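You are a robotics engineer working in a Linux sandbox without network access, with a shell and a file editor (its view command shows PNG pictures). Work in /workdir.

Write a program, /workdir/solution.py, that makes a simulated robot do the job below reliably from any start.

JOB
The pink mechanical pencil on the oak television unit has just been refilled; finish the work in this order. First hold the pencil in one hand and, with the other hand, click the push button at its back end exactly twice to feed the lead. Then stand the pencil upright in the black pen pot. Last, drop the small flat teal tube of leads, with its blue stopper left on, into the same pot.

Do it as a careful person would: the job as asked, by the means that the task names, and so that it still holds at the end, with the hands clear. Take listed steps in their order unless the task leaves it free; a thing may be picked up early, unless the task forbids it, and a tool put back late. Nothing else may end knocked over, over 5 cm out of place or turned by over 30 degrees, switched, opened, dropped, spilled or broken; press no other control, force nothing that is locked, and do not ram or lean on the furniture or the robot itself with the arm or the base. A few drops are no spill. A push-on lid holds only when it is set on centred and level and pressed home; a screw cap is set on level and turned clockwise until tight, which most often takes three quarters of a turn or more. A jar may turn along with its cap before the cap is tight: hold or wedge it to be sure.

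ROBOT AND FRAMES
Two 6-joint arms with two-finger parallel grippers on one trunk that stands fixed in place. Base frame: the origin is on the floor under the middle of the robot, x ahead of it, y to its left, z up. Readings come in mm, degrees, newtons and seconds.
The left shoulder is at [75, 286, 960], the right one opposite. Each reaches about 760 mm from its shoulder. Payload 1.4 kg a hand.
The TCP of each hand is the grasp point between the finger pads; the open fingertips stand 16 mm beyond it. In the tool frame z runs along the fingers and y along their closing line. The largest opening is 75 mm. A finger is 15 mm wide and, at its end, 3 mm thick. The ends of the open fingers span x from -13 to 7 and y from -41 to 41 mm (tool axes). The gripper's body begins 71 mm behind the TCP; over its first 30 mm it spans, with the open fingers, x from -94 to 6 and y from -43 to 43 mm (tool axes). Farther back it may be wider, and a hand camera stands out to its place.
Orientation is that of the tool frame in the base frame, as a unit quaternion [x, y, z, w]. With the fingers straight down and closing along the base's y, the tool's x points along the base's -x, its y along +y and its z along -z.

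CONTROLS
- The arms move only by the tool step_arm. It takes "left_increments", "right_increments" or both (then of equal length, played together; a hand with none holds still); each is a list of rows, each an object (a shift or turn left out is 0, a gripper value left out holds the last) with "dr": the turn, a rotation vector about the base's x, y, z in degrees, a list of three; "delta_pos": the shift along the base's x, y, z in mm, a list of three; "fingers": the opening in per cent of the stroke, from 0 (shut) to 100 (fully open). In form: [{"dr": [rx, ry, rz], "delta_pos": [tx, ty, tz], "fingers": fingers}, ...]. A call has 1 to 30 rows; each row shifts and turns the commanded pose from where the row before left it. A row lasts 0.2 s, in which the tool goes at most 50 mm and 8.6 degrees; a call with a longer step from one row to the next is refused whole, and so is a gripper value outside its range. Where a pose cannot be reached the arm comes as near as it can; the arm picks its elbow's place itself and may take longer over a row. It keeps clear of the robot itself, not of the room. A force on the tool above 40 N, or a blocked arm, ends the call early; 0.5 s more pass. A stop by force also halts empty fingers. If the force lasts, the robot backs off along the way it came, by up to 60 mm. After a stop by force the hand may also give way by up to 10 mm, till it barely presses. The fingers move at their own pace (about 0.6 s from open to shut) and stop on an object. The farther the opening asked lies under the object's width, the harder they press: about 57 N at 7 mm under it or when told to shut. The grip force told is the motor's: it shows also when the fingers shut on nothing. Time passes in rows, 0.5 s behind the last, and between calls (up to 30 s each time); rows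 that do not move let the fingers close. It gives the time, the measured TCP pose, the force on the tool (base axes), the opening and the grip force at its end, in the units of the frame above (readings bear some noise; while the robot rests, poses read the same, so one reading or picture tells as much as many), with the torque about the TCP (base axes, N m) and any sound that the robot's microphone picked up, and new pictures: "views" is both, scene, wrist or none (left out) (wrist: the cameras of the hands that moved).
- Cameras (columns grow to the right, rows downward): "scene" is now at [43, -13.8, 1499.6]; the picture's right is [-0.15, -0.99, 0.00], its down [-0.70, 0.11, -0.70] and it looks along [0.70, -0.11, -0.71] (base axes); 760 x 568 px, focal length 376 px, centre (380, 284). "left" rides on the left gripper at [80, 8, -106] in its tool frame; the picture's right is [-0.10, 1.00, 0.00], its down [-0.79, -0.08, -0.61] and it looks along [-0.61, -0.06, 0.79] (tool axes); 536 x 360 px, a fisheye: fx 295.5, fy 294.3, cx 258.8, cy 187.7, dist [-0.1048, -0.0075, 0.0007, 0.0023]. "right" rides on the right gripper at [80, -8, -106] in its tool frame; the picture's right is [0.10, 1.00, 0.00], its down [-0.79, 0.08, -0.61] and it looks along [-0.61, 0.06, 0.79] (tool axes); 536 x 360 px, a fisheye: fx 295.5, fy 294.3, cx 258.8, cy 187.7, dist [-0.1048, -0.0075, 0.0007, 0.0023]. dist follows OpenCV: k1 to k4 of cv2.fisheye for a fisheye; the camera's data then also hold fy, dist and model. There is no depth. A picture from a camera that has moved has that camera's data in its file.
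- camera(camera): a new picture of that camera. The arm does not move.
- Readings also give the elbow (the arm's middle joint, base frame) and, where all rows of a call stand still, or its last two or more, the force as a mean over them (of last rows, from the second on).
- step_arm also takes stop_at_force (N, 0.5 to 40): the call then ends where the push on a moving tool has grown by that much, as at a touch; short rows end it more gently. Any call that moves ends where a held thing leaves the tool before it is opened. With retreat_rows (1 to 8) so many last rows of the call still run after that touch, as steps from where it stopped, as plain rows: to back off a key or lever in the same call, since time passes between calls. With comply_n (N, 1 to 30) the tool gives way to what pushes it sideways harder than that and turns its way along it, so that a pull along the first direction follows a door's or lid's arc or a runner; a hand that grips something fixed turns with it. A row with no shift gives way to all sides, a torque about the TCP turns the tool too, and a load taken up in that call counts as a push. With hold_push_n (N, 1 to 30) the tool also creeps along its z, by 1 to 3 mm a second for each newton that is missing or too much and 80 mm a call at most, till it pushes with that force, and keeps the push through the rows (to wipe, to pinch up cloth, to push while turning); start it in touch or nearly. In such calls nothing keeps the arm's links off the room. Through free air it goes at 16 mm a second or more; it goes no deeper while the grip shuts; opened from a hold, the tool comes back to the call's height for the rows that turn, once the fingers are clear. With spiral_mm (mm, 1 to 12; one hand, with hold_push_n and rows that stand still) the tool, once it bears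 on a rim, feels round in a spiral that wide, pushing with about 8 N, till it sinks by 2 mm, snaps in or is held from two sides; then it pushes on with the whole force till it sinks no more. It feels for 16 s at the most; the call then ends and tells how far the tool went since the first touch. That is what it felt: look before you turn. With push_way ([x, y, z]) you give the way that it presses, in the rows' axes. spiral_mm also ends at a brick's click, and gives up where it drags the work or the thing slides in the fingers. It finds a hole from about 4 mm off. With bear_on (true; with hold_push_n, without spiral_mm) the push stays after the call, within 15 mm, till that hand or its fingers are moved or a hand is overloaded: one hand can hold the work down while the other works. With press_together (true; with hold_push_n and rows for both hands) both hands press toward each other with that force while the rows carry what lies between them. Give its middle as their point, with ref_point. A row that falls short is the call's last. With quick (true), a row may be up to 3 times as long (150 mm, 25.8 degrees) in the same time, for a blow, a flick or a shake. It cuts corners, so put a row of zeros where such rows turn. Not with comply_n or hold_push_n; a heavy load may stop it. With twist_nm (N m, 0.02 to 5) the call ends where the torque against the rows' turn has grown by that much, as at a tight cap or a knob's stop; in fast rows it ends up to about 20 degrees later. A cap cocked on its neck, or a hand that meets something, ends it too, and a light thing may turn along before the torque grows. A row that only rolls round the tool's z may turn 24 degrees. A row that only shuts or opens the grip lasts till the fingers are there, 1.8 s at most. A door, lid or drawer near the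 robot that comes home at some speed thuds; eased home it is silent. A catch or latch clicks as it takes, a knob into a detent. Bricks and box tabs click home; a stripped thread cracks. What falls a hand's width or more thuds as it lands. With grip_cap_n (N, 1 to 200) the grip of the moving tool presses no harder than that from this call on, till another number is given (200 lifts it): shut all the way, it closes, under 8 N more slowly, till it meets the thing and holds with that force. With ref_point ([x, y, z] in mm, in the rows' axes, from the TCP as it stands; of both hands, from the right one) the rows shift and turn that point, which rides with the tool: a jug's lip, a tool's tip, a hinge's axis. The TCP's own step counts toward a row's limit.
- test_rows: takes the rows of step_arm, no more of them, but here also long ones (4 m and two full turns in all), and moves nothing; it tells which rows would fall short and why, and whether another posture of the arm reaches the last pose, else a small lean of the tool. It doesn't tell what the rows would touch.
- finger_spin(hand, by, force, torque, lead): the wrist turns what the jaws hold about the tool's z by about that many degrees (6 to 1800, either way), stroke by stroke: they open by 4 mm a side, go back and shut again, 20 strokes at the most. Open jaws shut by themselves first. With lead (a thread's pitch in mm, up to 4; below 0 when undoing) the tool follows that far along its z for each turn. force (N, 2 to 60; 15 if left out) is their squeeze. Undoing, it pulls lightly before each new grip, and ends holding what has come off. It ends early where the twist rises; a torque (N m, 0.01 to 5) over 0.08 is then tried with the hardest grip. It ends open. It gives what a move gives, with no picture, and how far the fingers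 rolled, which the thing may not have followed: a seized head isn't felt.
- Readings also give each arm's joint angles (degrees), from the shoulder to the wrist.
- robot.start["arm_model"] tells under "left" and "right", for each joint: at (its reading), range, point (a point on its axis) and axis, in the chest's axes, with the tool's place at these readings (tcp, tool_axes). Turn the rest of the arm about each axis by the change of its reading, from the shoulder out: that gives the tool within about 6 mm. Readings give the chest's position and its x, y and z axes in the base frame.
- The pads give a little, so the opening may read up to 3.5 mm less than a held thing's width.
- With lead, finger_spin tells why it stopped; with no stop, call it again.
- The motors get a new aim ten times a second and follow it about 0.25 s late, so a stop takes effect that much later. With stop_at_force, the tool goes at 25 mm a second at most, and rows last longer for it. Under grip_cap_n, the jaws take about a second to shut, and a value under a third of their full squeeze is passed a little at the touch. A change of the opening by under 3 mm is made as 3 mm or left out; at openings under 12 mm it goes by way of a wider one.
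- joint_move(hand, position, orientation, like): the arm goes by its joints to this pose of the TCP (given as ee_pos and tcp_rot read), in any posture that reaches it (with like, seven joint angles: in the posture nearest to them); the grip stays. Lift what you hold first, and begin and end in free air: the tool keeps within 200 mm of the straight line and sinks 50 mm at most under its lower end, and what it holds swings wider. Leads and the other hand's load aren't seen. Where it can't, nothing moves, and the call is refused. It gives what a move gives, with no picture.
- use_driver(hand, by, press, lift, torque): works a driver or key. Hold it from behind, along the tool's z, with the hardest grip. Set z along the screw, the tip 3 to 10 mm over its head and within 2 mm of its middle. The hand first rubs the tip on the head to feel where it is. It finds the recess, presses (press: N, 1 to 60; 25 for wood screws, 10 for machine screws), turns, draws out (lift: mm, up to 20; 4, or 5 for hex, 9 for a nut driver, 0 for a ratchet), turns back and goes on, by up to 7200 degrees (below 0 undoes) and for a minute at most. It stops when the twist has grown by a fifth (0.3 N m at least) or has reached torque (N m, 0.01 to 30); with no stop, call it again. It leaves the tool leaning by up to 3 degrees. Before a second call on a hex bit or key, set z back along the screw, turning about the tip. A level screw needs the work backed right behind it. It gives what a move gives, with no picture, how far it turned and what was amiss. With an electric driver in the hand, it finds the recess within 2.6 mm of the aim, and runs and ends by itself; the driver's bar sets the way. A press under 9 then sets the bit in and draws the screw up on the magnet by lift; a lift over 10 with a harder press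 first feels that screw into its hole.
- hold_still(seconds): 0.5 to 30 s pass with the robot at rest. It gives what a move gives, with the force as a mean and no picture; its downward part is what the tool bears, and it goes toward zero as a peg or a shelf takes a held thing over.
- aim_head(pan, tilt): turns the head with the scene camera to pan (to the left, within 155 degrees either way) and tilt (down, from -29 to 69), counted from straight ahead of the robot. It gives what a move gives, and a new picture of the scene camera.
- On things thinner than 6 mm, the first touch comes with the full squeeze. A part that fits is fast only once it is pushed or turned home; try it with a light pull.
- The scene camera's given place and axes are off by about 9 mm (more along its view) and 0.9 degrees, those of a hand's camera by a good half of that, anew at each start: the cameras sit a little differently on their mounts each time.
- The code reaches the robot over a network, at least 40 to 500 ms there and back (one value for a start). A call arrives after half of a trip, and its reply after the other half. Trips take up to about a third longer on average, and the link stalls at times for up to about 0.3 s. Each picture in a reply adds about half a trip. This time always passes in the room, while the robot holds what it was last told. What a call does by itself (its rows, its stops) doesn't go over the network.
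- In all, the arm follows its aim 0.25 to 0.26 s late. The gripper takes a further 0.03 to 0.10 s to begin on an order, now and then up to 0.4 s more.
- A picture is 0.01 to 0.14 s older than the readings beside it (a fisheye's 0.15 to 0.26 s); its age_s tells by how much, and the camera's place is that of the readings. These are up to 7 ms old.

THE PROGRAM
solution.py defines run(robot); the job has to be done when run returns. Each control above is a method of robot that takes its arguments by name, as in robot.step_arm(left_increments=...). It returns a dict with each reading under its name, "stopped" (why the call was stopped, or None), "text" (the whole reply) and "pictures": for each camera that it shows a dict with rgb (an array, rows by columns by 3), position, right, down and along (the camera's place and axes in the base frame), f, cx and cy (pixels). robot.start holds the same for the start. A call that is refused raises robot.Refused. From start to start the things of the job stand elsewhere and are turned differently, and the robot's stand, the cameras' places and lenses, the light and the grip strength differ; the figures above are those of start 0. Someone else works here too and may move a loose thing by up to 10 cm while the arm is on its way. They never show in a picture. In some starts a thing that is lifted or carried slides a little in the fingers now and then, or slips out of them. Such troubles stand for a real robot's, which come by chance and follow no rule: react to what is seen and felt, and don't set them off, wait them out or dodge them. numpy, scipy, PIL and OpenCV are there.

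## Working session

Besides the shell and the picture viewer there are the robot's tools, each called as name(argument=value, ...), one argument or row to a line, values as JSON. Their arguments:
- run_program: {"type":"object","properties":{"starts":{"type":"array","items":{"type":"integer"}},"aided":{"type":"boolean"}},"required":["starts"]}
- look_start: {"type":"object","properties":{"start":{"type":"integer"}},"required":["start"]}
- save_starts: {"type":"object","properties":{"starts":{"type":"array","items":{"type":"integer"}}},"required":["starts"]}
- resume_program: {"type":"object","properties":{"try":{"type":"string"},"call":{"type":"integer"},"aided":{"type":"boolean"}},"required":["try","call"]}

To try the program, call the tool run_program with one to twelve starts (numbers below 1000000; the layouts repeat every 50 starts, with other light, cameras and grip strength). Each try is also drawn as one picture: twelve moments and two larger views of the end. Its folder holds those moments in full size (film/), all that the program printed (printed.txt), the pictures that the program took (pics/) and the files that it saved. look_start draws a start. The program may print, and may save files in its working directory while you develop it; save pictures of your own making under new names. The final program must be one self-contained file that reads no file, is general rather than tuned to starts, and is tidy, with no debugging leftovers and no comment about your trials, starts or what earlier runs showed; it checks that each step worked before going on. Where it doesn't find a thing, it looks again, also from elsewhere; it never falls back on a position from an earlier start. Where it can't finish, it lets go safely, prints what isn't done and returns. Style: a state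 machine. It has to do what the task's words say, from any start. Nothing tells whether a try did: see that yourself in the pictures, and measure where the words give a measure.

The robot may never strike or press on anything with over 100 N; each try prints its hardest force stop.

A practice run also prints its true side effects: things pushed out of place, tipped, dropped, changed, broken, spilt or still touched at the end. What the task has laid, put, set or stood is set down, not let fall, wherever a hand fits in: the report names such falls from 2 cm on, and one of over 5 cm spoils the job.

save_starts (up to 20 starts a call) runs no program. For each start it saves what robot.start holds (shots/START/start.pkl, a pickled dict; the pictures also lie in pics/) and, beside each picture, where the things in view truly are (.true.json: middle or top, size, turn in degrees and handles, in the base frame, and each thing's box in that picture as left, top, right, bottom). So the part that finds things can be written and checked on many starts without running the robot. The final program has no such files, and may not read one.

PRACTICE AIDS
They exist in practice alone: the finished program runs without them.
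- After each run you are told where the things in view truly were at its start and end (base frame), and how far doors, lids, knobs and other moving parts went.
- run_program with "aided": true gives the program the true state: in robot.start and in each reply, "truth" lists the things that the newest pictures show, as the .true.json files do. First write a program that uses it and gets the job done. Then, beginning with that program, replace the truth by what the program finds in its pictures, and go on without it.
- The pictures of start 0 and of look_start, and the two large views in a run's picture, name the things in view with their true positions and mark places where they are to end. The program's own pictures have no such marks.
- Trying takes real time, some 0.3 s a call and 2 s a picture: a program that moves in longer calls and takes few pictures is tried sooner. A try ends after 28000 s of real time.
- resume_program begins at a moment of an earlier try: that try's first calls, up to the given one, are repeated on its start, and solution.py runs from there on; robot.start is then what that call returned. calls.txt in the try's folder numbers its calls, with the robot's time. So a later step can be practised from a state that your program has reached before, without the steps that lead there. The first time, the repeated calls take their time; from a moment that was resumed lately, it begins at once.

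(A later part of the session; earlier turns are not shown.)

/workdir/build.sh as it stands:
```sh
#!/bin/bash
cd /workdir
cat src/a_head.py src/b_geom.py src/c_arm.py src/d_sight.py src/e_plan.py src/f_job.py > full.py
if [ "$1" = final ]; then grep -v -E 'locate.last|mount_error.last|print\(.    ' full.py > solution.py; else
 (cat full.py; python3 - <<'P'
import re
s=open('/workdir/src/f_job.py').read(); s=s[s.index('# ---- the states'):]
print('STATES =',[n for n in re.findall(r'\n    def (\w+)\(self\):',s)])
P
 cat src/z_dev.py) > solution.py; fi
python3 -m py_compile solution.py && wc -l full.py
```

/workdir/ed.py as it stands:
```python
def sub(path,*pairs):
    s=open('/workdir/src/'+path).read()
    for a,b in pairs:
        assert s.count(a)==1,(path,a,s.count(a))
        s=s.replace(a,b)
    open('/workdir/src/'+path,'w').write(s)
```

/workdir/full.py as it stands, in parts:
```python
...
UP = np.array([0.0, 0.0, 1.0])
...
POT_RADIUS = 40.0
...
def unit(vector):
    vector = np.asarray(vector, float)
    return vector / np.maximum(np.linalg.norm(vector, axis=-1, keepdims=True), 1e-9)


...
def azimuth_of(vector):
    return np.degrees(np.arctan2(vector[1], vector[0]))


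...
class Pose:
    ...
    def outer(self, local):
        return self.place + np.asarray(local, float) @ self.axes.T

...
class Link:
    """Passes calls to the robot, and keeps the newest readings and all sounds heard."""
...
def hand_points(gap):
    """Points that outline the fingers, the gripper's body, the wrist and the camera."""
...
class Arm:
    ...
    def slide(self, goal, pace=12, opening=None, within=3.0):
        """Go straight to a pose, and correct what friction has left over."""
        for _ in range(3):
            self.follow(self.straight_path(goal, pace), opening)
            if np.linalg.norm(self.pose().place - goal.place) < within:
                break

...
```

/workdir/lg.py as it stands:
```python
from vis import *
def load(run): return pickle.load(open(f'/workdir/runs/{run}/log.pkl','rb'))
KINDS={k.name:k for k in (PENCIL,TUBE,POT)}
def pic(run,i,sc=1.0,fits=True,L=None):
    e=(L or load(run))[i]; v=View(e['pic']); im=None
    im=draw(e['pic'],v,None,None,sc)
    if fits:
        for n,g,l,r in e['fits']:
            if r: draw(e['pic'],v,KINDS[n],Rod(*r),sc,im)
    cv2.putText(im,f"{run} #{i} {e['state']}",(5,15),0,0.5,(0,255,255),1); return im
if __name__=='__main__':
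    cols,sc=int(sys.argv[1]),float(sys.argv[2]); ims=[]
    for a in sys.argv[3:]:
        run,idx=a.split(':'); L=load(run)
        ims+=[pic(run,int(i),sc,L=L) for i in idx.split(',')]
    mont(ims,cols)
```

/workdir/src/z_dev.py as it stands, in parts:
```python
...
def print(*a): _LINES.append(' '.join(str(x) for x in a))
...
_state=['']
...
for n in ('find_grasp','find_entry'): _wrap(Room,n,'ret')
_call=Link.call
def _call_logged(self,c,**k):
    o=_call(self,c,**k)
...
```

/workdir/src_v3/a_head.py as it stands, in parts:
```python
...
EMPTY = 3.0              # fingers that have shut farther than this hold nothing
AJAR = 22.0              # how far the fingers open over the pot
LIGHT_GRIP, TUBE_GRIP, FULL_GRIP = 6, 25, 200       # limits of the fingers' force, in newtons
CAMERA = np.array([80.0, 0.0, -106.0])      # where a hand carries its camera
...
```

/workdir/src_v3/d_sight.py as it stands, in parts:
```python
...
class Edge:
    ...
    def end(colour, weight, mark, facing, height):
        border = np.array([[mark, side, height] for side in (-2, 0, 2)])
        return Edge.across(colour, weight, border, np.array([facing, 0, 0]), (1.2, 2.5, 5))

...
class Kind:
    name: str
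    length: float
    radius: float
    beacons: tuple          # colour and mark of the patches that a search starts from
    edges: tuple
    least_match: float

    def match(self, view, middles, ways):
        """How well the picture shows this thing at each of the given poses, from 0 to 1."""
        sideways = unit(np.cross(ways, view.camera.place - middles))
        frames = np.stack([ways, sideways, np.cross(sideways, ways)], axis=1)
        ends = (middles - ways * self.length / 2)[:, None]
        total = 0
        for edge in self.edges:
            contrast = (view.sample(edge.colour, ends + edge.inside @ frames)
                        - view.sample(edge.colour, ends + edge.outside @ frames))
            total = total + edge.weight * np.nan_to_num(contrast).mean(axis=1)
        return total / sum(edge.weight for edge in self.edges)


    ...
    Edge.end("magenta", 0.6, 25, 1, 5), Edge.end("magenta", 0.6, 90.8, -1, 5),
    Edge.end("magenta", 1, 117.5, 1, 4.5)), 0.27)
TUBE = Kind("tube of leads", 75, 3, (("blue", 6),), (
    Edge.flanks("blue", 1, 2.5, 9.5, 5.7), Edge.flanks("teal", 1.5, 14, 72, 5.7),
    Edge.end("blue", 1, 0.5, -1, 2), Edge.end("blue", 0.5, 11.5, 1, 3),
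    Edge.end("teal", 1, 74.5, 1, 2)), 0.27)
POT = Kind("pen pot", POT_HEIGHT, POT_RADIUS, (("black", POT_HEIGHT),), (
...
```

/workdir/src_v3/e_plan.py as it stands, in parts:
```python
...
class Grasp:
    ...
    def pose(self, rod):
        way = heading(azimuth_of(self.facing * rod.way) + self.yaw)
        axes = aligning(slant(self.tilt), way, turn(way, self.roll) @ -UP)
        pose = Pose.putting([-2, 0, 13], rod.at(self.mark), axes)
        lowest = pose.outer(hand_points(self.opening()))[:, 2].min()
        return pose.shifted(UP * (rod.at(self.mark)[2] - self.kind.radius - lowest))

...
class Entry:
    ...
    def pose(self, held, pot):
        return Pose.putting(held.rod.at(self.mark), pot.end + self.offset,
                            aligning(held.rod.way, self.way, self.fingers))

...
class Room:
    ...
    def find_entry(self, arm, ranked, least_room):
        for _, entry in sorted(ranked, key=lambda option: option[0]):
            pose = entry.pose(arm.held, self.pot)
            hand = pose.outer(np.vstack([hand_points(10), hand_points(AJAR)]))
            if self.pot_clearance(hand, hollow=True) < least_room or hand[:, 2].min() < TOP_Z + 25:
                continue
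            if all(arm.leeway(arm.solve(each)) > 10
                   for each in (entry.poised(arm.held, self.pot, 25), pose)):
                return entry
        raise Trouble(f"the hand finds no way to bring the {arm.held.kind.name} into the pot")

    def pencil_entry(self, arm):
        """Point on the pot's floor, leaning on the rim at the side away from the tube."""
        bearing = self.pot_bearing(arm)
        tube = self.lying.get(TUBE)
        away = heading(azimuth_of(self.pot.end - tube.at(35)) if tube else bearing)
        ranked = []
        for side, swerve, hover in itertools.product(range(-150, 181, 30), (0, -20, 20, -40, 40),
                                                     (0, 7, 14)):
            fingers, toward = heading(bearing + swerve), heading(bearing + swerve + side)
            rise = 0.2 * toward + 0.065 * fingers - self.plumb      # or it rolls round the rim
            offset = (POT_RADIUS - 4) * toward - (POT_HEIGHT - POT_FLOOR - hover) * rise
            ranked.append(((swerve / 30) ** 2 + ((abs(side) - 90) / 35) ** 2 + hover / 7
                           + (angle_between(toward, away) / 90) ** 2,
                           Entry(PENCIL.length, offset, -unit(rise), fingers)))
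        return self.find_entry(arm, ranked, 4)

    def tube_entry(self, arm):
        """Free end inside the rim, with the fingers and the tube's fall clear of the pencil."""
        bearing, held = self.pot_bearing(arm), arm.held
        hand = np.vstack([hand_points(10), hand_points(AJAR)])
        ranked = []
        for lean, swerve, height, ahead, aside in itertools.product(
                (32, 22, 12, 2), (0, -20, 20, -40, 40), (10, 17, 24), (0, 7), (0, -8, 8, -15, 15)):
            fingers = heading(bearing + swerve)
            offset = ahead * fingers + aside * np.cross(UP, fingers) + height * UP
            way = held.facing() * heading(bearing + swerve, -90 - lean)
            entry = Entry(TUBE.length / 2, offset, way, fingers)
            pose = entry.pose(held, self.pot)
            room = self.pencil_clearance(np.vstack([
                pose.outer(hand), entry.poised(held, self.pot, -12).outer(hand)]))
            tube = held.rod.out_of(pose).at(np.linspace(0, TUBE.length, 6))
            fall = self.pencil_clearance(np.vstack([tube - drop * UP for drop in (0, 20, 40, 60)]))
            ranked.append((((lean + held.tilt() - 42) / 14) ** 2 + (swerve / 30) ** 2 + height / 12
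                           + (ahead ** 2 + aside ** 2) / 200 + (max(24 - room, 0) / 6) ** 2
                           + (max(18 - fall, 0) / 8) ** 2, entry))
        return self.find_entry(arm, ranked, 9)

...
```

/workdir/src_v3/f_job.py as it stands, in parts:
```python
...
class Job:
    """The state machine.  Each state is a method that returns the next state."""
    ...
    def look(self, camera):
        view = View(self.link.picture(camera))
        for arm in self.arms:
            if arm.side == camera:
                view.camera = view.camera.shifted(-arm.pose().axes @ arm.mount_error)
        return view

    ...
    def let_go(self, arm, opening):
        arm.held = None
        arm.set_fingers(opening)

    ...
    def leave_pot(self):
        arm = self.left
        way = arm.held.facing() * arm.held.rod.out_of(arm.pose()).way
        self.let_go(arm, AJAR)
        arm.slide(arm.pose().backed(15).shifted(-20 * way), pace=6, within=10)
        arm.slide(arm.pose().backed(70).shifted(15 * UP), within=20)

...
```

```bash
cd /workdir && cat > alpha.py <<'P'
from lg import *
import glob,os,re
rows=[]
for run in sorted(os.path.basename(d) for a in sys.argv[1:] for d in glob.glob(f'/workdir/runs/{a}*')):
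    try: L=load(run); txt=open(f'/workdir/runs/{run}/log.txt').read()
    except Exception: continue
    m=re.findall(r"'mark': 139, 'offset': array\(\[(.*?)\]\), 'way': array\(\[(.*?)\]\), 'fingers': array\(\[(.*?)\]\)",txt)
    if not m: continue
    off,way,fin=[np.array([float(x) for x in s.split(',')]) for s in m[-1]]
    fin=unit(fin); tow=np.cross(UP,fin); tow=tow*np.sign(-way@tow)
    S=[]
    for e in L:
        if e['state'] in('stand_pencil','check_pot','drop_tube') and 'pink pencil button' in e['truth']:
            T=e['truth']; p=T['mechanical pencil']; pot=np.array(T['pen pot']['centre']); b=np.array(T['pink pencil button']['handles'][0],float); c=np.array(p['centre'],float); w=unit(c-b)
            tip=b+139*w-pot+[0,0,49]
            if np.linalg.norm(tip[:2])<60: S.append((e['state'],p.get('tilt'),tip,w))
    a=[r for r in S if r[0]=='stand_pencil']; b=[r for r in S if r[0]!='stand_pencil']
    if not(a and b): continue
    _,tilt,t,w=b[0]; c=t-w*94/abs(w[2]); al=(azimuth_of(c)-azimuth_of(-w)+180)%360-180
    al*=np.sign(np.cross(fin,tow)[2])
    wd=a[-1][3]
    print(f"{run:18s} dip lean f/t {-wd@fin:6.3f} {-wd@tow:6.3f} | tilt {tilt:2d}->{b[-1][1]:2d} tip f/t {t@fin:5.1f} {t@tow:5.1f} rim f {c@fin:5.1f} lean f {-w@fin:6.3f} alpha {al:4.0f} side {azimuth_of(fin):4.0f} {azimuth_of(tow):4.0f}")
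P
python3 alpha.py 03 04
```

```text
031_start104       dip lean f/t  0.086  0.199 | tilt 12->12 tip f/t  -2.8  11.7 rim f   3.1 lean f  0.061 alpha   11 side   17  107
031_start315       dip lean f/t  0.060  0.218 | tilt 13->13 tip f/t  -5.1   8.7 rim f  -1.0 lean f  0.042 alpha   12 side  -11   79
031_start317       dip lean f/t  0.096  0.152 | tilt  9-> 9 tip f/t   0.8  17.0 rim f   8.0 lean f  0.076 alpha   15 side  -18   72
031_start319       dip lean f/t  0.045  0.164 | tilt 10->10 tip f/t  -3.1  16.6 rim f  -0.0 lean f  0.032 alpha   11 side  -11   79
031_start320       dip lean f/t  0.009  0.176 | tilt 35->35 tip f/t -14.7 -33.1 rim f   7.0 lean f  0.188 alpha    6 side   24  114
031_start324       dip lean f/t -0.032  0.136 | tilt 35->35 tip f/t  37.6   2.2 rim f -30.1 lean f -0.584 alpha   -6 side  -18   72
031_start331       dip lean f/t  0.066  0.215 | tilt 13->13 tip f/t  -1.2   9.0 rim f   4.9 lean f  0.063 alpha    6 side  -17   73
031_start356       dip lean f/t  0.078  0.183 | tilt 11->11 tip f/t  -2.0  13.7 rim f   4.3 lean f  0.066 alpha   12 side  -17   73
031_start358       dip lean f/t -0.004  0.210 | tilt 13->13 tip f/t  -6.8   8.8 rim f  -7.6 lean f -0.008 alpha   12 side  -18   72
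032_start317       dip lean f/t  0.096  0.152 | tilt  9-> 9 tip f/t  -0.7  16.1 rim f   7.0 lean f  0.080 alpha   14 side  -18   72
032_start324       dip lean f/t -0.008  0.143 | tilt 35->35 tip f/t  32.0  14.4 rim f -27.0 lean f -0.515 alpha    2 side  -18   72
032_start367       dip lean f/t  0.093  0.165 | tilt 10->10 tip f/t   0.7  16.0 rim f  10.2 lean f  0.100 alpha   16 side  -18   72
032_start381       dip lean f/t  0.059  0.241 | tilt 15->14 tip f/t  -1.2   7.5 rim f   1.8 lean f  0.031 alpha    4 side  -17   73
032_start383       dip lean f/t  0.038  0.140 | tilt  9-> 9 tip f/t   1.2  16.2 rim f   2.4 lean f  0.013 alpha    0 side    0   90
032_start391       dip lean f/t  0.032  0.226 | tilt 14->13 tip f/t   0.7   8.1 rim f   2.1 lean f  0.015 alpha   -0 side  -11   79
032_start406       dip lean f/t  0.077  0.181 | tilt 10->10 tip f/t   0.2  15.7 rim f   4.1 lean f  0.041 alpha    6 side  -17   73
032_start408       dip lean f/t  0.006  0.199 | tilt 12->12 tip f/t   3.3  11.5 rim f   0.1 lean f -0.034 alpha  -10 side  -17   73
033_start422       dip lean f/t  0.050  0.239 | tilt 14->14 tip f/t   1.5   7.7 rim f   3.9 lean f  0.025 alpha   -1 side   -0   90
033_start423       dip lean f/t  0.051  0.133 | tilt  8-> 8 tip f/t   2.6  18.9 rim f   3.8 lean f  0.012 alpha   -1 side   -6   84
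033_start425       dip lean f/t -0.017  0.150 | tilt  9-> 9 tip f/t   2.4  15.9 rim f  -3.0 lean f -0.057 alpha  -14 side  -11   79
033_start426       dip lean f/t  0.045  0.164 | tilt 10->10 tip f/t  -3.5  13.8 rim f  -0.7 lean f  0.030 alpha   11 side  -11   79
033_start427       dip lean f/t  0.085  0.175 | tilt 11->11 tip f/t  -0.9  13.2 rim f   4.6 lean f  0.058 alpha    9 side   -6   84
033_start428       dip lean f/t  0.010  0.152 | tilt 10->10 tip f/t   0.3  17.0 rim f  -5.9 lean f -0.065 alpha  -13 side   -6   84
033_start429       dip lean f/t  0.084  0.286 | tilt 17->17 tip f/t   1.3   3.5 rim f   5.9 lean f  0.047 alpha   -1 side  -11   79
033_start430       dip lean f/t  0.052  0.190 | tilt 11->11 tip f/t   0.8  10.8 rim f   2.0 lean f  0.012 alpha   -0 side  -11   79
033_start432       dip lean f/t  0.028  0.126 | tilt 35->35 tip f/t  32.7  13.0 rim f -28.0 lean f -0.530 alpha    0 side  -17   73
033_start434       dip lean f/t  0.024  0.141 | tilt 35->35 tip f/t -35.1  -2.3 rim f  29.5 lean f  0.565 alpha    4 side   -6   84
033_start435       dip lean f/t  0.039  0.188 | tilt 11->35 tip f/t  -0.1  11.7 rim f   2.3 lean f  0.025 alpha    3 side  -11   79
033_start436       dip lean f/t  0.084  0.158 | tilt 11->11 tip f/t  -2.8  14.1 rim f  10.4 lean f  0.137 alpha   21 side  -11   79
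035_start438       dip lean f/t -0.027  0.199 | tilt 12->12 tip f/t   2.4  12.1 rim f  -2.8 lean f -0.054 alpha  -10 side  -11   79
035_start451       dip lean f/t  0.003  0.229 | tilt 14->14 tip f/t   0.5   7.8 rim f  -0.6 lean f -0.011 alpha   -2 side   -6   84
035_start452       dip lean f/t  0.034  0.166 | tilt 10->10 tip f/t  -0.8  13.4 rim f  -0.1 lean f  0.008 alpha    3 side   -6   84
035_start453       dip lean f/t  0.029  0.219 | tilt 13->13 tip f/t  -2.1   8.2 rim f  -0.6 lean f  0.015 alpha    5 side   -6   84
035_start455       dip lean f/t  0.035  0.214 | tilt 12->12 tip f/t   5.1  10.3 rim f   6.0 lean f  0.010 alpha   -9 side  -11   79
035_start457       dip lean f/t  0.152  0.216 | tilt 14->14 tip f/t  -1.4   7.6 rim f  10.8 lean f  0.125 alpha    9 side   -0   90
035_start459       dip lean f/t  0.058  0.183 | tilt 12->12 tip f/t  -3.7  12.5 rim f   1.7 lean f  0.056 alpha   13 side   -6   84
035_start460       dip lean f/t  0.008  0.178 | tilt 11->11 tip f/t   0.2  12.8 rim f   0.8 lean f  0.006 alpha    0 side   -6   84
036_start201       dip lean f/t  0.029  0.219 | tilt 13->14 tip f/t  -2.1   8.2 rim f  -0.6 lean f  0.015 alpha    5 side   -6   84
036_start202       dip lean f/t  0.034  0.168 | tilt 11->11 tip f/t  -0.6  12.4 rim f   1.3 lean f  0.019 alpha    3 side   -6   84
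036_start203       dip lean f/t  0.065  0.234 | tilt 14->14 tip f/t  -1.5   7.7 rim f   2.3 lean f  0.039 alpha    5 side   -6   84
036_start209       dip lean f/t  0.096  0.174 | tilt 11->11 tip f/t  -2.3  13.4 rim f   5.6 lean f  0.082 alpha   14 side   -6   84
036_start210       dip lean f/t  0.008  0.178 | tilt 11->11 tip f/t  -2.4  11.5 rim f  -5.6 lean f -0.033 alpha    1 side   -6   84
036_start211       dip lean f/t  0.037  0.144 | tilt  9-> 9 tip f/t   5.9  16.5 rim f   6.8 lean f  0.010 alpha   -9 side   -6   84
037_start204       dip lean f/t  0.128  0.184 | tilt 13->34 tip f/t  -6.9  11.1 rim f   4.7 lean f  0.120 alpha   22 side   18  108
037_start206       dip lean f/t  0.102  0.190 | tilt 12->12 tip f/t  -2.0  13.0 rim f   6.5 lean f  0.089 alpha   14 side  -17   73
037_start208       dip lean f/t  0.000  0.216 | tilt 35->35 tip f/t   1.0 -35.1 rim f   1.0 lean f  0.000 alpha   -2 side   -0   90
037_start212       dip lean f/t  0.025  0.177 | tilt 12->12 tip f/t   6.5  12.1 rim f   4.1 lean f -0.025 alpha  -15 side   -0   90
037_start213       dip lean f/t  0.100  0.200 | tilt 35->35 tip f/t -22.5 -29.0 rim f   9.3 lean f  0.277 alpha   11 side    0   90
037_start216       dip lean f/t -0.003  0.153 | tilt 11->11 tip f/t   6.5  15.2 rim f   0.1 lean f -0.068 alpha  -22 side   -6   84
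037_start219       dip lean f/t  0.042  0.176 | tilt 35->35 tip f/t -35.3  -1.4 rim f  30.2 lean f  0.571 alpha    2 side  -11   79
037_start222       dip lean f/t  0.025  0.213 | tilt 13->13 tip f/t  -1.8  10.4 rim f  -0.5 lean f  0.013 alpha    4 side   -0   90
037_start231       dip lean f/t  0.079  0.221 | tilt 14->14 tip f/t  -1.4   9.6 rim f   5.0 lean f  0.067 alpha    8 side  -17   73
037_start236       dip lean f/t  0.087  0.146 | tilt 10->10 tip f/t  -0.5  16.4 rim f  10.4 lean f  0.114 alpha   20 side  -11   79
045_start212220    dip lean f/t  0.058  0.223 | tilt 13->13 tip f/t   1.6   8.5 rim f   6.1 lean f  0.046 alpha    0 side   24  114
045_start34524     dip lean f/t  0.044  0.187 | tilt 11->11 tip f/t   0.8  14.2 rim f   1.6 lean f  0.008 alpha   -0 side  -18   72
045_start534       dip lean f/t  0.057  0.221 | tilt 15->15 tip f/t  -1.9   7.1 rim f   1.8 lean f  0.037 alpha    5 side   11  101
045_start628       dip lean f/t  0.030  0.205 | tilt 12->12 tip f/t  -7.1  10.8 rim f  -4.3 lean f  0.029 alpha   15 side   -6   84
045_start67841     dip lean f/t  0.030  0.173 | tilt 11->11 tip f/t   2.2  13.1 rim f   2.2 lean f  0.000 alpha   -4 side  -11   79
045_start733       dip lean f/t  0.051  0.179 | tilt 12->12 tip f/t  -7.0  12.1 rim f  -2.2 lean f  0.050 alpha   18 side    0   90
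045_start738       dip lean f/t -0.000  0.192 | tilt 12->20 tip f/t  -5.9  11.2 rim f   3.1 lean f  0.093 alpha   18 side  -11 -101
045_start90003     dip lean f/t  0.075  0.200 | tilt 13->13 tip f/t   1.8  10.4 rim f   5.4 lean f  0.038 alpha    0 side   -0   90
045_start933       dip lean f/t  0.038  0.191 | tilt 14->14 tip f/t  -7.0  10.2 rim f   2.7 lean f  0.101 alpha   20 side    0   90
045_start934       dip lean f/t  0.044  0.220 | tilt 15->15 tip f/t  -1.0   5.3 rim f   4.1 lean f  0.052 alpha    4 side   11  101
047_start510003    dip lean f/t  0.075  0.200 | tilt 12->12 tip f/t   2.0  10.4 rim f   6.9 lean f  0.050 alpha    1 side   -0   90
047_start532217    dip lean f/t  0.056  0.191 | tilt 12->12 tip f/t   4.6  11.6 rim f   8.4 lean f  0.040 alpha   -4 side  -18   72
047_start543320    dip lean f/t  0.069  0.218 | tilt 35->35 tip f/t  -1.6 -34.4 rim f   3.2 lean f  0.043 alpha   -2 side   24  114
047_start565533    dip lean f/t  0.025  0.203 | tilt 35->35 tip f/t -33.7  -5.9 rim f  29.0 lean f  0.552 alpha    0 side    0   90
```

```bash
cd /workdir && grep -n "AJAR" src/*.py && python3 - <<'P'
from ed import sub
sub('a_head.py',("AJAR = 22.0              # how far the fingers open over the pot\n",""))
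sub('d_sight.py',("""    least_match: float

    def match""","""    least_match: float
    release: float = 0      # how far the fingers open to let it go in the pot

    def match"""),
("""Edge.end("magenta", 1, 117.5, 1, 4.5)), 0.27)""","""Edge.end("magenta", 1, 117.5, 1, 4.5)), 0.27, release=38)"""),
("""Edge.end("teal", 1, 74.5, 1, 2)), 0.27)""","""Edge.end("teal", 1, 74.5, 1, 2)), 0.27, release=22)"""))
sub('e_plan.py',
("""            hand = pose.outer(np.vstack([hand_points(10), hand_points(AJAR)]))
""","""            hand = pose.outer(np.vstack([hand_points(10), hand_points(arm.held.kind.release)]))
"""),
("hand = np.vstack([hand_points(10), hand_points(AJAR)])","hand = np.vstack([hand_points(10), hand_points(TUBE.release)])"),
("rise = 0.2 * toward + 0.065 * fingers - self.plumb      # or it rolls round the rim","rise = 0.27 * toward + 0.04 * fingers - self.plumb      # or it rolls round the rim"))
sub('f_job.py',("self.let_go(arm, AJAR)","self.let_go(arm, arm.held.kind.release)"))
sub('z_dev.py',("_call=Link.call\n","""_td=Job.touch_down
def _td2(self,arm):
    if _state[0]=='stand_pencil': self.look('left')
    return _td(self,arm)
Job.touch_down=_td2
_call=Link.call
"""))
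P
./build.sh
```

```text
src/a_head.py:29:AJAR = 22.0              # how far the fingers open over the pot
src/e_plan.py:214:            hand = pose.outer(np.vstack([hand_points(10), hand_points(AJAR)]))
src/e_plan.py:241:        hand = np.vstack([hand_points(10), hand_points(AJAR)])
src/f_job.py:281:        self.let_go(arm, AJAR)
1379 full.py
```

run_program(
  starts=[320,324,432,434,208,213,219,435,204,738,543320,565533],
  aided=true,
)

```text
start 320: the program ran to its end; ended at 264 s after 136 calls; force stops 0; side effects: none; picture: runs/048_start320/film.png
truly, at the start (base frame, mm): mechanical pencil middle [550.0, -61.0, 716.0], turned 0.0 degrees; pen pot middle [682.0, 339.0, 759.0], turned -122.0 degrees; lead tube middle [550.0, 114.0, 713.0], turned 0.0 degrees
truly, at the end (base frame, mm): mechanical pencil middle [687.0, 343.0, 764.0], turned 171.0 degrees; pink pencil button middle [685.0, 382.0, 820.0], slid to -0.0 (shut 0.0, open 3.0); pen pot middle [683.0, 343.0, 759.0], turned -124.0 degrees; lead tube middle [680.0, 324.0, 748.0], turned -80.0 degrees; lead tube cap middle [659.0, 328.0, 722.0], turned -80.0 degrees; pen middle [550.0, 850.0, 715.0], turned -90.0 degrees; top grey drawer middle [521.0, 740.0, 549.0], slid to 0.0 (shut 0.0, open 400.0)
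truly, parts that move: top grey drawer slides from 0 (shut) to 400 (open) mm: 0 at the start, 0 to 0 on the way, 0 at the end; pink pencil button slides from 0 (shut) to 3 (open) mm: -0 at the start, -0 to 3 on the way, -0 at the end; wood door turns from 0 (shut) to 100 (open) degrees: 0 at the start, 0 to 0 on the way, 0 at the end
The job is done.
END t 264.2 click click

start 324: the program ran to its end; ended at 285 s after 143 calls; force stops 0; side effects: none; picture: runs/048_start324/film.png
truly, at the start (base frame, mm): mechanical pencil middle [500.0, -111.0, 716.0], turned 0.0 degrees; pen pot middle [585.0, 112.0, 759.0], turned -44.0 degrees; lead tube middle [500.0, 64.0, 713.0], turned 0.0 degrees
truly, at the end (base frame, mm): mechanical pencil middle [590.0, 134.0, 773.0], turned 172.0 degrees; pink pencil button middle [596.0, 150.0, 838.0], slid to -0.0 (shut 0.0, open 3.0); pen pot middle [586.0, 112.0, 759.0], turned -44.0 degrees; lead tube middle [596.0, 119.0, 748.0], turned 23.0 degrees; pen middle [400.0, 800.0, 715.0], turned -90.0 degrees; pen middle [500.0, 800.0, 715.0], turned -90.0 degrees; top grey drawer middle [471.0, 690.0, 549.0], slid to 0.0 (shut 0.0, open 400.0)
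truly, parts that move: top grey drawer slides from 0 (shut) to 400 (open) mm: 0 at the start, 0 to 0 on the way, 0 at the end; pink pencil button slides from 0 (shut) to 3 (open) mm: -0 at the start, -0 to 3 on the way, -0 at the end; wood door turns from 0 (shut) to 100 (open) degrees: 0 at the start, 0 to 0 on the way, 0 at the end
The job is done.
END t 284.6 click click

start 432: the program ran to its end; ended at 270 s after 136 calls; force stops 0; side effects: none; picture: runs/048_start432/film.png
truly, at the start (base frame, mm): mechanical pencil middle [450.0, -111.0, 716.0], turned 0.0 degrees; pen pot middle [606.0, 157.0, 759.0], turned -101.0 degrees; lead tube middle [450.0, 64.0, 713.0], turned 0.0 degrees; lead tube cap middle [450.0, 30.0, 713.0], turned 0.0 degrees
truly, at the end (base frame, mm): mechanical pencil middle [611.0, 179.0, 773.0], turned 172.0 degrees; pink pencil button middle [614.0, 197.0, 838.0], slid to -0.0 (shut 0.0, open 3.0); pen pot middle [607.0, 158.0, 759.0], turned -102.0 degrees; lead tube middle [609.0, 157.0, 733.0], turned -111.0 degrees; pen middle [450.0, 800.0, 715.0], turned -90.0 degrees; top grey drawer middle [421.0, 690.0, 549.0], slid to 0.0 (shut 0.0, open 400.0); lead tube cap middle [580.0, 169.0, 719.0], turned -111.0 degrees
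truly, parts that move: top grey drawer slides from 0 (shut) to 400 (open) mm: 0 at the start, 0 to 0 on the way, 0 at the end; pink pencil button slides from 0 (shut) to 3 (open) mm: -0 at the start, -0 to 3 on the way, -0 at the end; wood door turns from 0 (shut) to 100 (open) degrees: 0 at the start, 0 to 0 on the way, 0 at the end
The job is done.
END t 269.7 click click

start 434: the program ran to its end; ended at 317 s after 156 calls; force stops 0; side effects: none; picture: runs/048_start434/film.png
truly, at the start (base frame, mm): mechanical pencil middle [550.0, -161.0, 716.0], turned 0.0 degrees; pen pot middle [685.0, 235.0, 759.0], turned 90.0 degrees; lead tube middle [550.0, 14.0, 713.0], turned 0.0 degrees
truly, at the end (base frame, mm): mechanical pencil middle [690.0, 237.0, 764.0], turned 179.0 degrees; pink pencil button middle [686.0, 276.0, 820.0], slid to -0.0 (shut 0.0, open 3.0); pen pot middle [687.0, 237.0, 759.0], turned 91.0 degrees; lead tube middle [681.0, 223.0, 745.0], turned -69.0 degrees; pen middle [450.0, 750.0, 715.0], turned -90.0 degrees; pen middle [550.0, 750.0, 715.0], turned -90.0 degrees; top grey drawer middle [521.0, 640.0, 549.0], slid to 0.0 (shut 0.0, open 400.0); lead tube cap middle [658.0, 236.0, 723.0], turned -69.0 degrees
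truly, parts that move: top grey drawer slides from 0 (shut) to 400 (open) mm: 0 at the start, 0 to 0 on the way, 0 at the end; pink pencil button slides from 0 (shut) to 3 (open) mm: -0 at the start, -0 to 3 on the way, -0 at the end; wood door turns from 0 (shut) to 100 (open) degrees: 0 at the start, 0 to 0 on the way, 0 at the end
The job is done.
END t 317.2 click click

start 208: the program ran to its end; ended at 276 s after 134 calls; force stops 0; side effects: none; picture: runs/048_start208/film.png
truly, at the start (base frame, mm): mechanical pencil middle [550.0, -111.0, 716.0], turned 0.0 degrees; pen pot middle [639.0, 108.0, 759.0], turned 123.0 degrees; lead tube middle [550.0, 64.0, 713.0], turned 0.0 degrees
truly, at the end (base frame, mm): mechanical pencil middle [646.0, 134.0, 773.0], turned 170.0 degrees; pink pencil button middle [651.0, 151.0, 838.0], slid to -0.0 (shut 0.0, open 3.0); pen pot middle [640.0, 114.0, 759.0], turned 121.0 degrees; lead tube middle [641.0, 111.0, 732.0], turned -104.0 degrees; pen middle [450.0, 800.0, 715.0], turned -90.0 degrees; pen middle [550.0, 800.0, 715.0], turned -90.0 degrees; top grey drawer middle [521.0, 690.0, 549.0], slid to 0.0 (shut 0.0, open 400.0)
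truly, parts that move: top grey drawer slides from 0 (shut) to 400 (open) mm: 0 at the start, 0 to 0 on the way, 0 at the end; pink pencil button slides from 0 (shut) to 3 (open) mm: -0 at the start, -0 to 3 on the way, -0 at the end; wood door turns from 0 (shut) to 100 (open) degrees: 0 at the start, 0 to 0 on the way, 0 at the end
The job is done.
END t 276.3 click click

start 213: the program ran to its end; ended at 279 s after 141 calls; force stops 0; side effects: none; picture: runs/048_start213/film.png
truly, at the start (base frame, mm): mechanical pencil middle [450.0, -61.0, 716.0], turned 0.0 degrees; pen pot middle [513.0, 303.0, 759.0], turned 22.0 degrees; lead tube middle [450.0, 115.0, 713.0], turned 0.0 degrees; lead tube cap middle [450.0, 80.0, 713.0], turned 0.0 degrees
truly, at the end (base frame, mm): mechanical pencil middle [519.0, 326.0, 772.0], turned -173.0 degrees; pink pencil button middle [521.0, 345.0, 838.0], slid to -0.0 (shut 0.0, open 3.0); pen pot middle [517.0, 305.0, 759.0], turned 24.0 degrees; lead tube middle [519.0, 302.0, 733.0], turned -81.0 degrees; lead tube cap middle [488.0, 297.0, 719.0], turned -81.0 degrees; pen middle [450.0, 850.0, 715.0], turned -90.0 degrees; top grey drawer middle [421.0, 740.0, 549.0], slid to 0.0 (shut 0.0, open 400.0)
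truly, parts that move: top grey drawer slides from 0 (shut) to 400 (open) mm: 0 at the start, 0 to 0 on the way, 0 at the end; pink pencil button slides from 0 (shut) to 3 (open) mm: -0 at the start, -0 to 3 on the way, -0 at the end; wood door turns from 0 (shut) to 100 (open) degrees: 0 at the start, 0 to 0 on the way, 0 at the end
The job is done.
END t 279.0 click click

start 219: the program ran to its end; ended at 295 s after 132 calls; force stops 0; side effects: none; picture: runs/048_start219/film.png
truly, at the start (base frame, mm): mechanical pencil middle [550.0, -61.0, 716.0], turned 0.0 degrees; pen pot middle [645.0, 209.0, 759.0], turned 137.0 degrees; lead tube middle [550.0, 114.0, 713.0], turned 0.0 degrees
truly, at the end (base frame, mm): mechanical pencil middle [656.0, 211.0, 764.0], turned 159.0 degrees; pink pencil button middle [653.0, 249.0, 820.0], slid to -0.0 (shut 0.0, open 3.0); pen pot middle [648.0, 211.0, 759.0], turned 136.0 degrees; lead tube middle [643.0, 196.0, 745.0], turned -80.0 degrees; lead tube cap middle [620.0, 204.0, 722.0], turned -80.0 degrees; pen middle [550.0, 850.0, 715.0], turned -90.0 degrees; top grey drawer middle [521.0, 740.0, 549.0], slid to 0.0 (shut 0.0, open 400.0)
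truly, parts that move: top grey drawer slides from 0 (shut) to 400 (open) mm: 0 at the start, 0 to 0 on the way, 0 at the end; pink pencil button slides from 0 (shut) to 3 (open) mm: -0 at the start, -0 to 3 on the way, -0 at the end; wood door turns from 0 (shut) to 100 (open) degrees: 0 at the start, 0 to 0 on the way, 0 at the end
The job is done.
END t 294.4 click click

start 435: the program ran to its end; ended at 286 s after 136 calls; force stops 0; side effects: none; picture: runs/048_start435/film.png
truly, at the start (base frame, mm): mechanical pencil middle [500.0, -61.0, 716.0], turned 0.0 degrees; pen pot middle [596.0, 160.0, 759.0], turned -97.0 degrees; lead tube middle [500.0, 114.0, 713.0], turned 0.0 degrees
truly, at the end (base frame, mm): mechanical pencil middle [605.0, 185.0, 772.0], turned 144.0 degrees; pink pencil button middle [608.0, 203.0, 838.0], slid to -0.0 (shut 0.0, open 3.0); pen pot middle [600.0, 165.0, 759.0], turned -97.0 degrees; lead tube middle [608.0, 151.0, 749.0], turned -55.0 degrees; pen middle [500.0, 850.0, 715.0], turned -90.0 degrees; top grey drawer middle [471.0, 740.0, 549.0], slid to 0.0 (shut 0.0, open 400.0); lead tube cap middle [614.0, 140.0, 781.0], turned -55.0 degrees
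truly, parts that move: top grey drawer slides from 0 (shut) to 400 (open) mm: 0 at the start, 0 to 0 on the way, 0 at the end; pink pencil button slides from 0 (shut) to 3 (open) mm: -0 at the start, -0 to 3 on the way, -0 at the end; wood door turns from 0 (shut) to 100 (open) degrees: 0 at the start, 0 to 0 on the way, 0 at the end
The job is done.
END t 285.8 click click

start 204: the program ran to its end; ended at 276 s after 144 calls; force stops 0; side effects: none; picture: runs/048_start204/film.png
truly, at the start (base frame, mm): mechanical pencil middle [550.0, -61.0, 716.0], turned 0.0 degrees; pen pot middle [682.0, 286.0, 759.0], turned 52.0 degrees; lead tube middle [550.0, 114.0, 713.0], turned 0.0 degrees
truly, at the end (base frame, mm): mechanical pencil middle [696.0, 293.0, 764.0], turned 163.0 degrees; pink pencil button middle [694.0, 331.0, 820.0], slid to -0.0 (shut 0.0, open 3.0); pen pot middle [688.0, 292.0, 759.0], turned 47.0 degrees; lead tube middle [687.0, 294.0, 733.0], turned -178.0 degrees; pen middle [550.0, 850.0, 715.0], turned -90.0 degrees; top grey drawer middle [521.0, 740.0, 549.0], slid to 0.0 (shut 0.0, open 400.0)
truly, parts that move: top grey drawer slides from 0 (shut) to 400 (open) mm: 0 at the start, 0 to 0 on the way, 0 at the end; pink pencil button slides from 0 (shut) to 3 (open) mm: -0 at the start, -0 to 3 on the way, -0 at the end; wood door turns from 0 (shut) to 100 (open) degrees: 0 at the start, 0 to 0 on the way, 0 at the end
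The job is done.
END t 276.0 click click

start 738: the program ran to its end; ended at 303 s after 135 calls; force stops 0; side effects: none; picture: runs/048_start738/film.png
truly, at the start (base frame, mm): mechanical pencil middle [450.0, -111.0, 716.0], turned 0.0 degrees; pen pot middle [547.0, 177.0, 759.0], turned -67.0 degrees; lead tube middle [450.0, 64.0, 713.0], turned 0.0 degrees
truly, at the end (base frame, mm): mechanical pencil middle [550.0, 203.0, 773.0], turned 174.0 degrees; pink pencil button middle [552.0, 219.0, 839.0], slid to -0.0 (shut 0.0, open 3.0); pen pot middle [549.0, 180.0, 759.0], turned -67.0 degrees; lead tube middle [547.0, 178.0, 731.0], turned 98.0 degrees; pen middle [450.0, 800.0, 715.0], turned -90.0 degrees; pen middle [350.0, 800.0, 715.0], turned -90.0 degrees; top grey drawer middle [421.0, 690.0, 549.0], slid to 0.0 (shut 0.0, open 400.0); lead tube cap middle [578.0, 184.0, 745.0], turned 98.0 degrees
truly, parts that move: top grey drawer slides from 0 (shut) to 400 (open) mm: 0 at the start, 0 to 0 on the way, 0 at the end; pink pencil button slides from 0 (shut) to 3 (open) mm: -0 at the start, -0 to 3 on the way, -0 at the end; wood door turns from 0 (shut) to 100 (open) degrees: 0 at the start, 0 to 0 on the way, 0 at the end
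The job is done.
END t 303.1 click click

start 543320: the program ran to its end; ended at 280 s after 134 calls; force stops 0; side effects: none; picture: runs/048_start543320/film.png
truly, at the start (base frame, mm): mechanical pencil middle [550.0, -61.0, 716.0], turned 0.0 degrees; pen pot middle [682.0, 339.0, 759.0], turned -122.0 degrees; lead tube middle [550.0, 114.0, 713.0], turned 0.0 degrees
truly, at the end (base frame, mm): mechanical pencil middle [686.0, 343.0, 764.0], turned -163.0 degrees; pink pencil button middle [664.0, 375.0, 820.0], slid to -0.0 (shut 0.0, open 3.0); pen pot middle [683.0, 342.0, 759.0], turned -121.0 degrees; lead tube middle [682.0, 326.0, 745.0], turned -71.0 degrees; lead tube cap middle [656.0, 329.0, 722.0], turned -71.0 degrees; pen middle [550.0, 850.0, 715.0], turned -90.0 degrees; top grey drawer middle [521.0, 740.0, 549.0], slid to 0.0 (shut 0.0, open 400.0)
truly, parts that move: top grey drawer slides from 0 (shut) to 400 (open) mm: 0 at the start, 0 to 0 on the way, 0 at the end; pink pencil button slides from 0 (shut) to 3 (open) mm: -0 at the start, -0 to 3 on the way, -0 at the end; wood door turns from 0 (shut) to 100 (open) degrees: 0 at the start, 0 to 0 on the way, 0 at the end
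The job is done.
END t 280.2 click click

start 565533: the program ran to its end; ended at 288 s after 151 calls; force stops 0; side effects: none; picture: runs/048_start565533/film.png
truly, at the start (base frame, mm): mechanical pencil middle [550.0, -111.0, 716.0], turned 0.0 degrees; pen pot middle [659.0, 100.0, 759.0], turned -116.0 degrees; lead tube middle [550.0, 64.0, 713.0], turned 0.0 degrees
truly, at the end (base frame, mm): mechanical pencil middle [659.0, 121.0, 773.0], turned -173.0 degrees; pink pencil button middle [658.0, 139.0, 838.0], slid to -0.0 (shut 0.0, open 3.0); pen pot middle [662.0, 99.0, 759.0], turned -116.0 degrees; lead tube middle [663.0, 98.0, 734.0], turned -98.0 degrees; pen middle [450.0, 800.0, 715.0], turned -90.0 degrees; pen middle [550.0, 800.0, 715.0], turned -90.0 degrees; top grey drawer middle [521.0, 690.0, 549.0], slid to 0.0 (shut 0.0, open 400.0)
truly, parts that move: top grey drawer slides from 0 (shut) to 400 (open) mm: 0 at the start, 0 to 0 on the way, 0 at the end; pink pencil button slides from 0 (shut) to 3 (open) mm: -0 at the start, -0 to 3 on the way, -0 at the end; wood door turns from 0 (shut) to 100 (open) degrees: 0 at the start, 0 to 0 on the way, 0 at the end
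The job is done.
END t 287.6 click click
```

```bash
cd /workdir && python3 alpha.py 048; for s in 320 434 219 204 543320 565533; do echo "#### $s"; awk '/== stand_pencil/{f=1} /== check_pot/{f=0} f' runs/048_start$s/log.txt | grep ' P step' | tail -7 | cut -c15-170; done
```

```text
048_start204       dip lean f/t  0.050  0.289 | tilt 35->34 tip f/t   6.0 -34.1 rim f   6.0 lean f  0.000 alpha  -11 side   -0   90
048_start208       dip lean f/t  0.012  0.268 | tilt 15->15 tip f/t  -0.0   4.9 rim f  -0.0 lean f  0.000 alpha    0 side  -17   73
048_start213       dip lean f/t  0.063  0.278 | tilt 16->16 tip f/t   0.7   3.4 rim f   4.4 lean f  0.038 alpha   -1 side    0   90
048_start219       dip lean f/t  0.007  0.284 | tilt 35->34 tip f/t  14.8 -31.6 rim f  -1.9 lean f -0.147 alpha  -11 side  -11   79
048_start320       dip lean f/t  0.041  0.287 | tilt 35->35 tip f/t   0.3 -34.3 rim f   5.4 lean f  0.044 alpha   -6 side    6   96
048_start324       dip lean f/t  0.020  0.261 | tilt 15->15 tip f/t  -3.6   6.6 rim f  -2.9 lean f  0.008 alpha    7 side  -18   72
048_start432       dip lean f/t  0.016  0.257 | tilt 16->15 tip f/t   0.1   5.7 rim f  -3.7 lean f -0.040 alpha   -2 side  -17   73
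048_start434       dip lean f/t  0.034  0.294 | tilt 35->35 tip f/t  10.1 -33.1 rim f  -3.6 lean f -0.119 alpha   -5 side   -6   84
048_start435       dip lean f/t  0.025  0.264 | tilt 16->16 tip f/t   1.1   4.8 rim f   0.9 lean f -0.002 alpha   -2 side  -11   79
048_start543320    dip lean f/t  0.020  0.294 | tilt 35->35 tip f/t   7.2 -33.6 rim f  -2.2 lean f -0.082 alpha   -4 side   24  114
048_start565533    dip lean f/t  0.013  0.251 | tilt 15->15 tip f/t  -2.2   6.0 rim f  -3.5 lean f -0.013 alpha    3 side    0   90
048_start738       dip lean f/t -0.007  0.230 | tilt 14->14 tip f/t  -2.9   6.6 rim f  -5.2 lean f -0.025 alpha    4 side  -11   79
#### 320
rm t=174.0 tilt 17 btn [  4.  44. 140.] tip [2.2 3.7 7. ] pot [682. 341. 710.] tcp [  2.   40.6 125.2] gap 8.7 F [-1.9, -1.0, 1.7]
rm t=175.4 tilt 17 btn [  5.  44. 139.] tip [1.5 3.8 6. ] pot [682. 342. 710.] tcp [  2.4  40.3 123.9] gap 8.7 F [-1.6, -1.2, 1.6]
rm t=176.6 tilt 17 btn [  5.  43. 138.] tip [3.2 2.7 5. ] pot [683. 343. 710.] tcp [  2.6  39.5 122.7] gap 8.7 F [0.8, -0.3, 1.9]
rm t=177.6 tilt 17 btn [  5.  43. 138.] tip [3.2 2.7 5. ] pot [683. 343. 710.] tcp [  3.2  38.  123.7] gap 8.7 F [3.8, 0.6, 0.3]
rm t=179.2 tilt 35 btn [  2.  45. 119.] tip [  3.8 -34.1   4.7] pot [683. 343. 710.] tcp [  3.7  37.4 123.5] gap 37.7 F [3.7, 1.3, 1.0]
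rm t=181.8 tilt 35 btn [  2.  45. 119.] tip [  3.8 -34.1   4.7] pot [683. 343. 710.] tcp [ -7.8  43.  149.7] gap 37.7 F [5.1, 1.4, -1.2]
rm t=184.7 tilt 35 btn [  2.  45. 119.] tip [  3.8 -34.1   4.7] pot [683. 343. 710.] tcp [-57.2  51.2 210.7] gap 37.7 F [5.8, 1.5, -0.1]
#### 434
rm t=186.3 tilt 17 btn [ 16.  40. 140.] tip [9.  1.4 6.7] pot [685. 236. 710.] tcp [ 10.6  39.9 133. ] gap 8.7 F [-0.3, -0.9, 2.5]
rm t=187.7 tilt 17 btn [ 16.  39. 138.] tip [9.  0.4 4.7] pot [686. 237. 710.] tcp [ 10.   38.9 131.4] gap 8.7 F [-3.7, -0.3, 2.9]
rm t=189.0 tilt 17 btn [ 16.  40. 138.] tip [10.8 -0.2  5.1] pot [687. 236. 710.] tcp [ 10.6  39.9 131.1] gap 8.7 F [-1.5, -0.4, 2.8]
rm t=190.1 tilt 17 btn [ 16.  39. 138.] tip [10.7  0.4  4.6] pot [687. 237. 710.] tcp [ 10.2  36.5 132. ] gap 8.7 F [-7.2, -0.2, -0.5]
rm t=191.9 tilt 35 btn [ -2.  45. 119.] tip [  6.8 -34.    4.9] pot [687. 237. 710.] tcp [ 12.   36.8 135.1] gap 37.8 F [-6.9, -0.2, 0.4]
rm t=194.6 tilt 35 btn [ -2.  45. 119.] tip [  6.8 -34.    4.9] pot [687. 237. 710.] tcp [ -1.   45.3 155.5] gap 37.8 F [4.3, 0.1, -1.1]
rm t=197.6 tilt 35 btn [ -2.  45. 119.] tip [  6.8 -34.    4.9] pot [687. 237. 710.] tcp [-51.8  64.1 209.5] gap 37.8 F [5.3, -0.2, -0.9]
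#### 219
rm t=186.5 tilt 17 btn [ 12.  42. 138.] tip [3.2 3.4 4.7] pot [645. 211. 710.] tcp [ 10.1  37.6 121. ] gap 8.8 F [-1.8, -0.8, 2.0]
rm t=187.9 tilt 17 btn [ 12.  42. 138.] tip [5.  1.8 5.1] pot [646. 211. 710.] tcp [ 10.7  37.5 121. ] gap 8.8 F [-0.2, -0.6, 3.2]
rm t=189.3 tilt 17 btn [ 11.  41. 138.] tip [5.7 2.4 4.6] pot [648. 211. 710.] tcp [ 10.1  37.4 120.8] gap 8.8 F [-1.4, -1.3, 3.8]
rm t=190.6 tilt 17 btn [ 12.  41. 138.] tip [6.7 2.4 4.6] pot [648. 211. 710.] tcp [ 10.9  35.9 121.7] gap 8.8 F [-0.6, 0.0, -0.5]
rm t=192.8 tilt 35 btn [  3.  44. 119.] tip [  8.3 -33.9   4. ] pot [648. 211. 710.] tcp [ 10.9  35.1 121.8] gap 37.8 F [3.4, 1.0, 0.9]
rm t=195.7 tilt 35 btn [  3.  44. 119.] tip [  8.3 -33.9   4. ] pot [648. 211. 710.] tcp [  2.1  44.9 145.7] gap 37.8 F [5.8, -0.1, -0.9]
rm t=198.8 tilt 35 btn [  3.  44. 119.] tip [  8.3 -33.9   4. ] pot [648. 211. 710.] tcp [-41.1  68.1 208.9] gap 37.8 F [5.2, 1.0, 0.0]
#### 204
rm t=185.1 tilt 17 btn [ 11.  42. 138.] tip [5.8 1.8 5.1] pot [683. 292. 710.] tcp [  5.9  37.6 129.1] gap 8.7 F [-0.4, -0.1, 2.1]
rm t=186.3 tilt 17 btn [ 11.  42. 138.] tip [5.7 3.4 4.6] pot [684. 292. 710.] tcp [  5.7  37.9 128.7] gap 8.7 F [4.0, -0.1, 2.2]
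rm t=187.5 tilt 17 btn [ 10.  42. 138.] tip [6.5 3.4 4.5] pot [687. 292. 710.] tcp [  4.8  38.  128.3] gap 8.7 F [-3.8, -0.8, 4.1]
rm t=188.5 tilt 17 btn [  9.  42. 138.] tip [5.5 3.4 4.5] pot [688. 292. 710.] tcp [  3.7  36.7 129.3] gap 8.7 F [-3.6, -0.2, 0.6]
rm t=190.1 tilt 35 btn [  6.  45. 119.] tip [  6.  -34.1   4.7] pot [688. 292. 710.] tcp [  3.7  36.4 129.4] gap 37.8 F [-3.3, -0.6, 0.1]
rm t=192.7 tilt 35 btn [  6.  45. 119.] tip [  6.  -34.1   4.7] pot [688. 292. 710.] tcp [-10.3  43.7 149. ] gap 37.8 F [6.4, 0.8, -1.0]
rm t=195.5 tilt 35 btn [  6.  45. 119.] tip [  6.  -34.1   4.7] pot [688. 292. 710.] tcp [-60.9  58.6 208. ] gap 37.8 F [6.5, 0.9, 0.2]
#### 543320
rm t=180.5 tilt 17 btn [-11.  42. 142.] tip [3.  3.5 9.2] pot [682. 340. 710.] tcp [ -9.1  38.8 125.1] gap 9.0 F [0.3, -1.3, 1.5]
rm t=182.1 tilt 17 btn [-11.  42. 139.] tip [3.  3.5 6.2] pot [682. 341. 710.] tcp [ -9.1  38.1 121.7] gap 9.0 F [-0.1, -0.9, 1.6]
rm t=183.4 tilt 17 btn [-11.  41. 138.] tip [4.7 2.6 5.3] pot [683. 342. 710.] tcp [ -8.7  37.2 120.6] gap 9.0 F [2.5, -0.6, 4.3]
rm t=184.5 tilt 18 btn [ -9.  41. 138.] tip [6.9 2.1 5.5] pot [683. 342. 710.] tcp [ -6.4  37.2 122.4] gap 9.0 F [5.2, 0.1, 0.2]
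rm t=186.2 tilt 35 btn [-22.  39. 119.] tip [ 20.2 -27.8   4.7] pot [683. 342. 710.] tcp [ -6.5  37.4 122.2] gap 37.9 F [-0.6, -1.2, 0.1]
rm t=188.9 tilt 35 btn [-22.  39. 119.] tip [ 20.2 -27.8   4.7] pot [683. 342. 710.] tcp [-19.8  40.9 146.9] gap 37.9 F [6.6, 1.2, -0.6]
rm t=191.9 tilt 35 btn [-22.  39. 119.] tip [ 20.2 -27.8   4.7] pot [683. 342. 710.] tcp [-66.3  38.5 211.5] gap 37.9 F [7.1, 1.3, -0.1]
#### 565533
rm t=184.9 tilt 15 btn [ -4.  41. 140.] tip [-5.7  6.1  5.5] pot [659. 100. 710.] tcp [ -6.2  39.3 123.1] gap 8.7 F [0.0, -1.0, 1.5]
rm t=186.1 tilt 15 btn [ -4.  42. 139.] tip [-4.  5.  5.] pot [660. 100. 710.] tcp [ -5.8  39.4 122.9] gap 8.7 F [0.0, -0.7, 2.8]
rm t=187.3 tilt 15 btn [ -5.  42. 139.] tip [-3.2  6.6  4.6] pot [662.  99. 710.] tcp [ -6.6  40.  122.7] gap 8.7 F [0.1, -0.4, 4.1]
rm t=188.4 tilt 15 btn [ -4.  42. 140.] tip [-4.   7.1  5.5] pot [662.  99. 710.] tcp [ -5.8  38.9 124.2] gap 8.7 F [5.7, -1.4, 0.6]
rm t=190.4 tilt 15 btn [ -4.  43. 139.] tip [-2.2  6.   5. ] pot [662.  99. 710.] tcp [ -5.9  38.7 124.2] gap 37.7 F [-0.3, -0.3, -0.1]
rm t=193.1 tilt 15 btn [ -4.  43. 139.] tip [-2.2  6.   5. ] pot [662.  99. 710.] tcp [-16.   48.3 145.6] gap 37.7 F [6.1, -1.5, -1.1]
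rm t=195.9 tilt 15 btn [ -4.  43. 139.] tip [-2.2  6.   5. ] pot [662.  99. 710.] tcp [-63.4  63.6 208.1] gap 37.7 F [3.4, -1.4, -0.7]
```

```bash
cd /workdir && python3 - <<'P'
from ed import sub
sub('e_plan.py',
("rise = 0.27 * toward + 0.04 * fingers - self.plumb      # or it rolls round the rim","rise = 0.21 * toward + 0.043 * fingers - self.plumb"),
("offset = (POT_RADIUS - 4) * toward","offset = (POT_RADIUS - 2) * toward"),
('''        """Point on the pot's floor, leaning on the rim at the side away from the tube."""
''','''        """Point on the pot's floor, leaning on the rim at the side away from the tube.

        With much less lean the pencil would roll round the rim; with more its point would slide.
        """
'''))
sub('z_dev.py',("""_td=Job.touch_down
def _td2(self,arm):
    if _state[0]=='stand_pencil': self.look('left')
    return _td(self,arm)
Job.touch_down=_td2
""",""))
P
./build.sh
```

```text
1382 full.py
```

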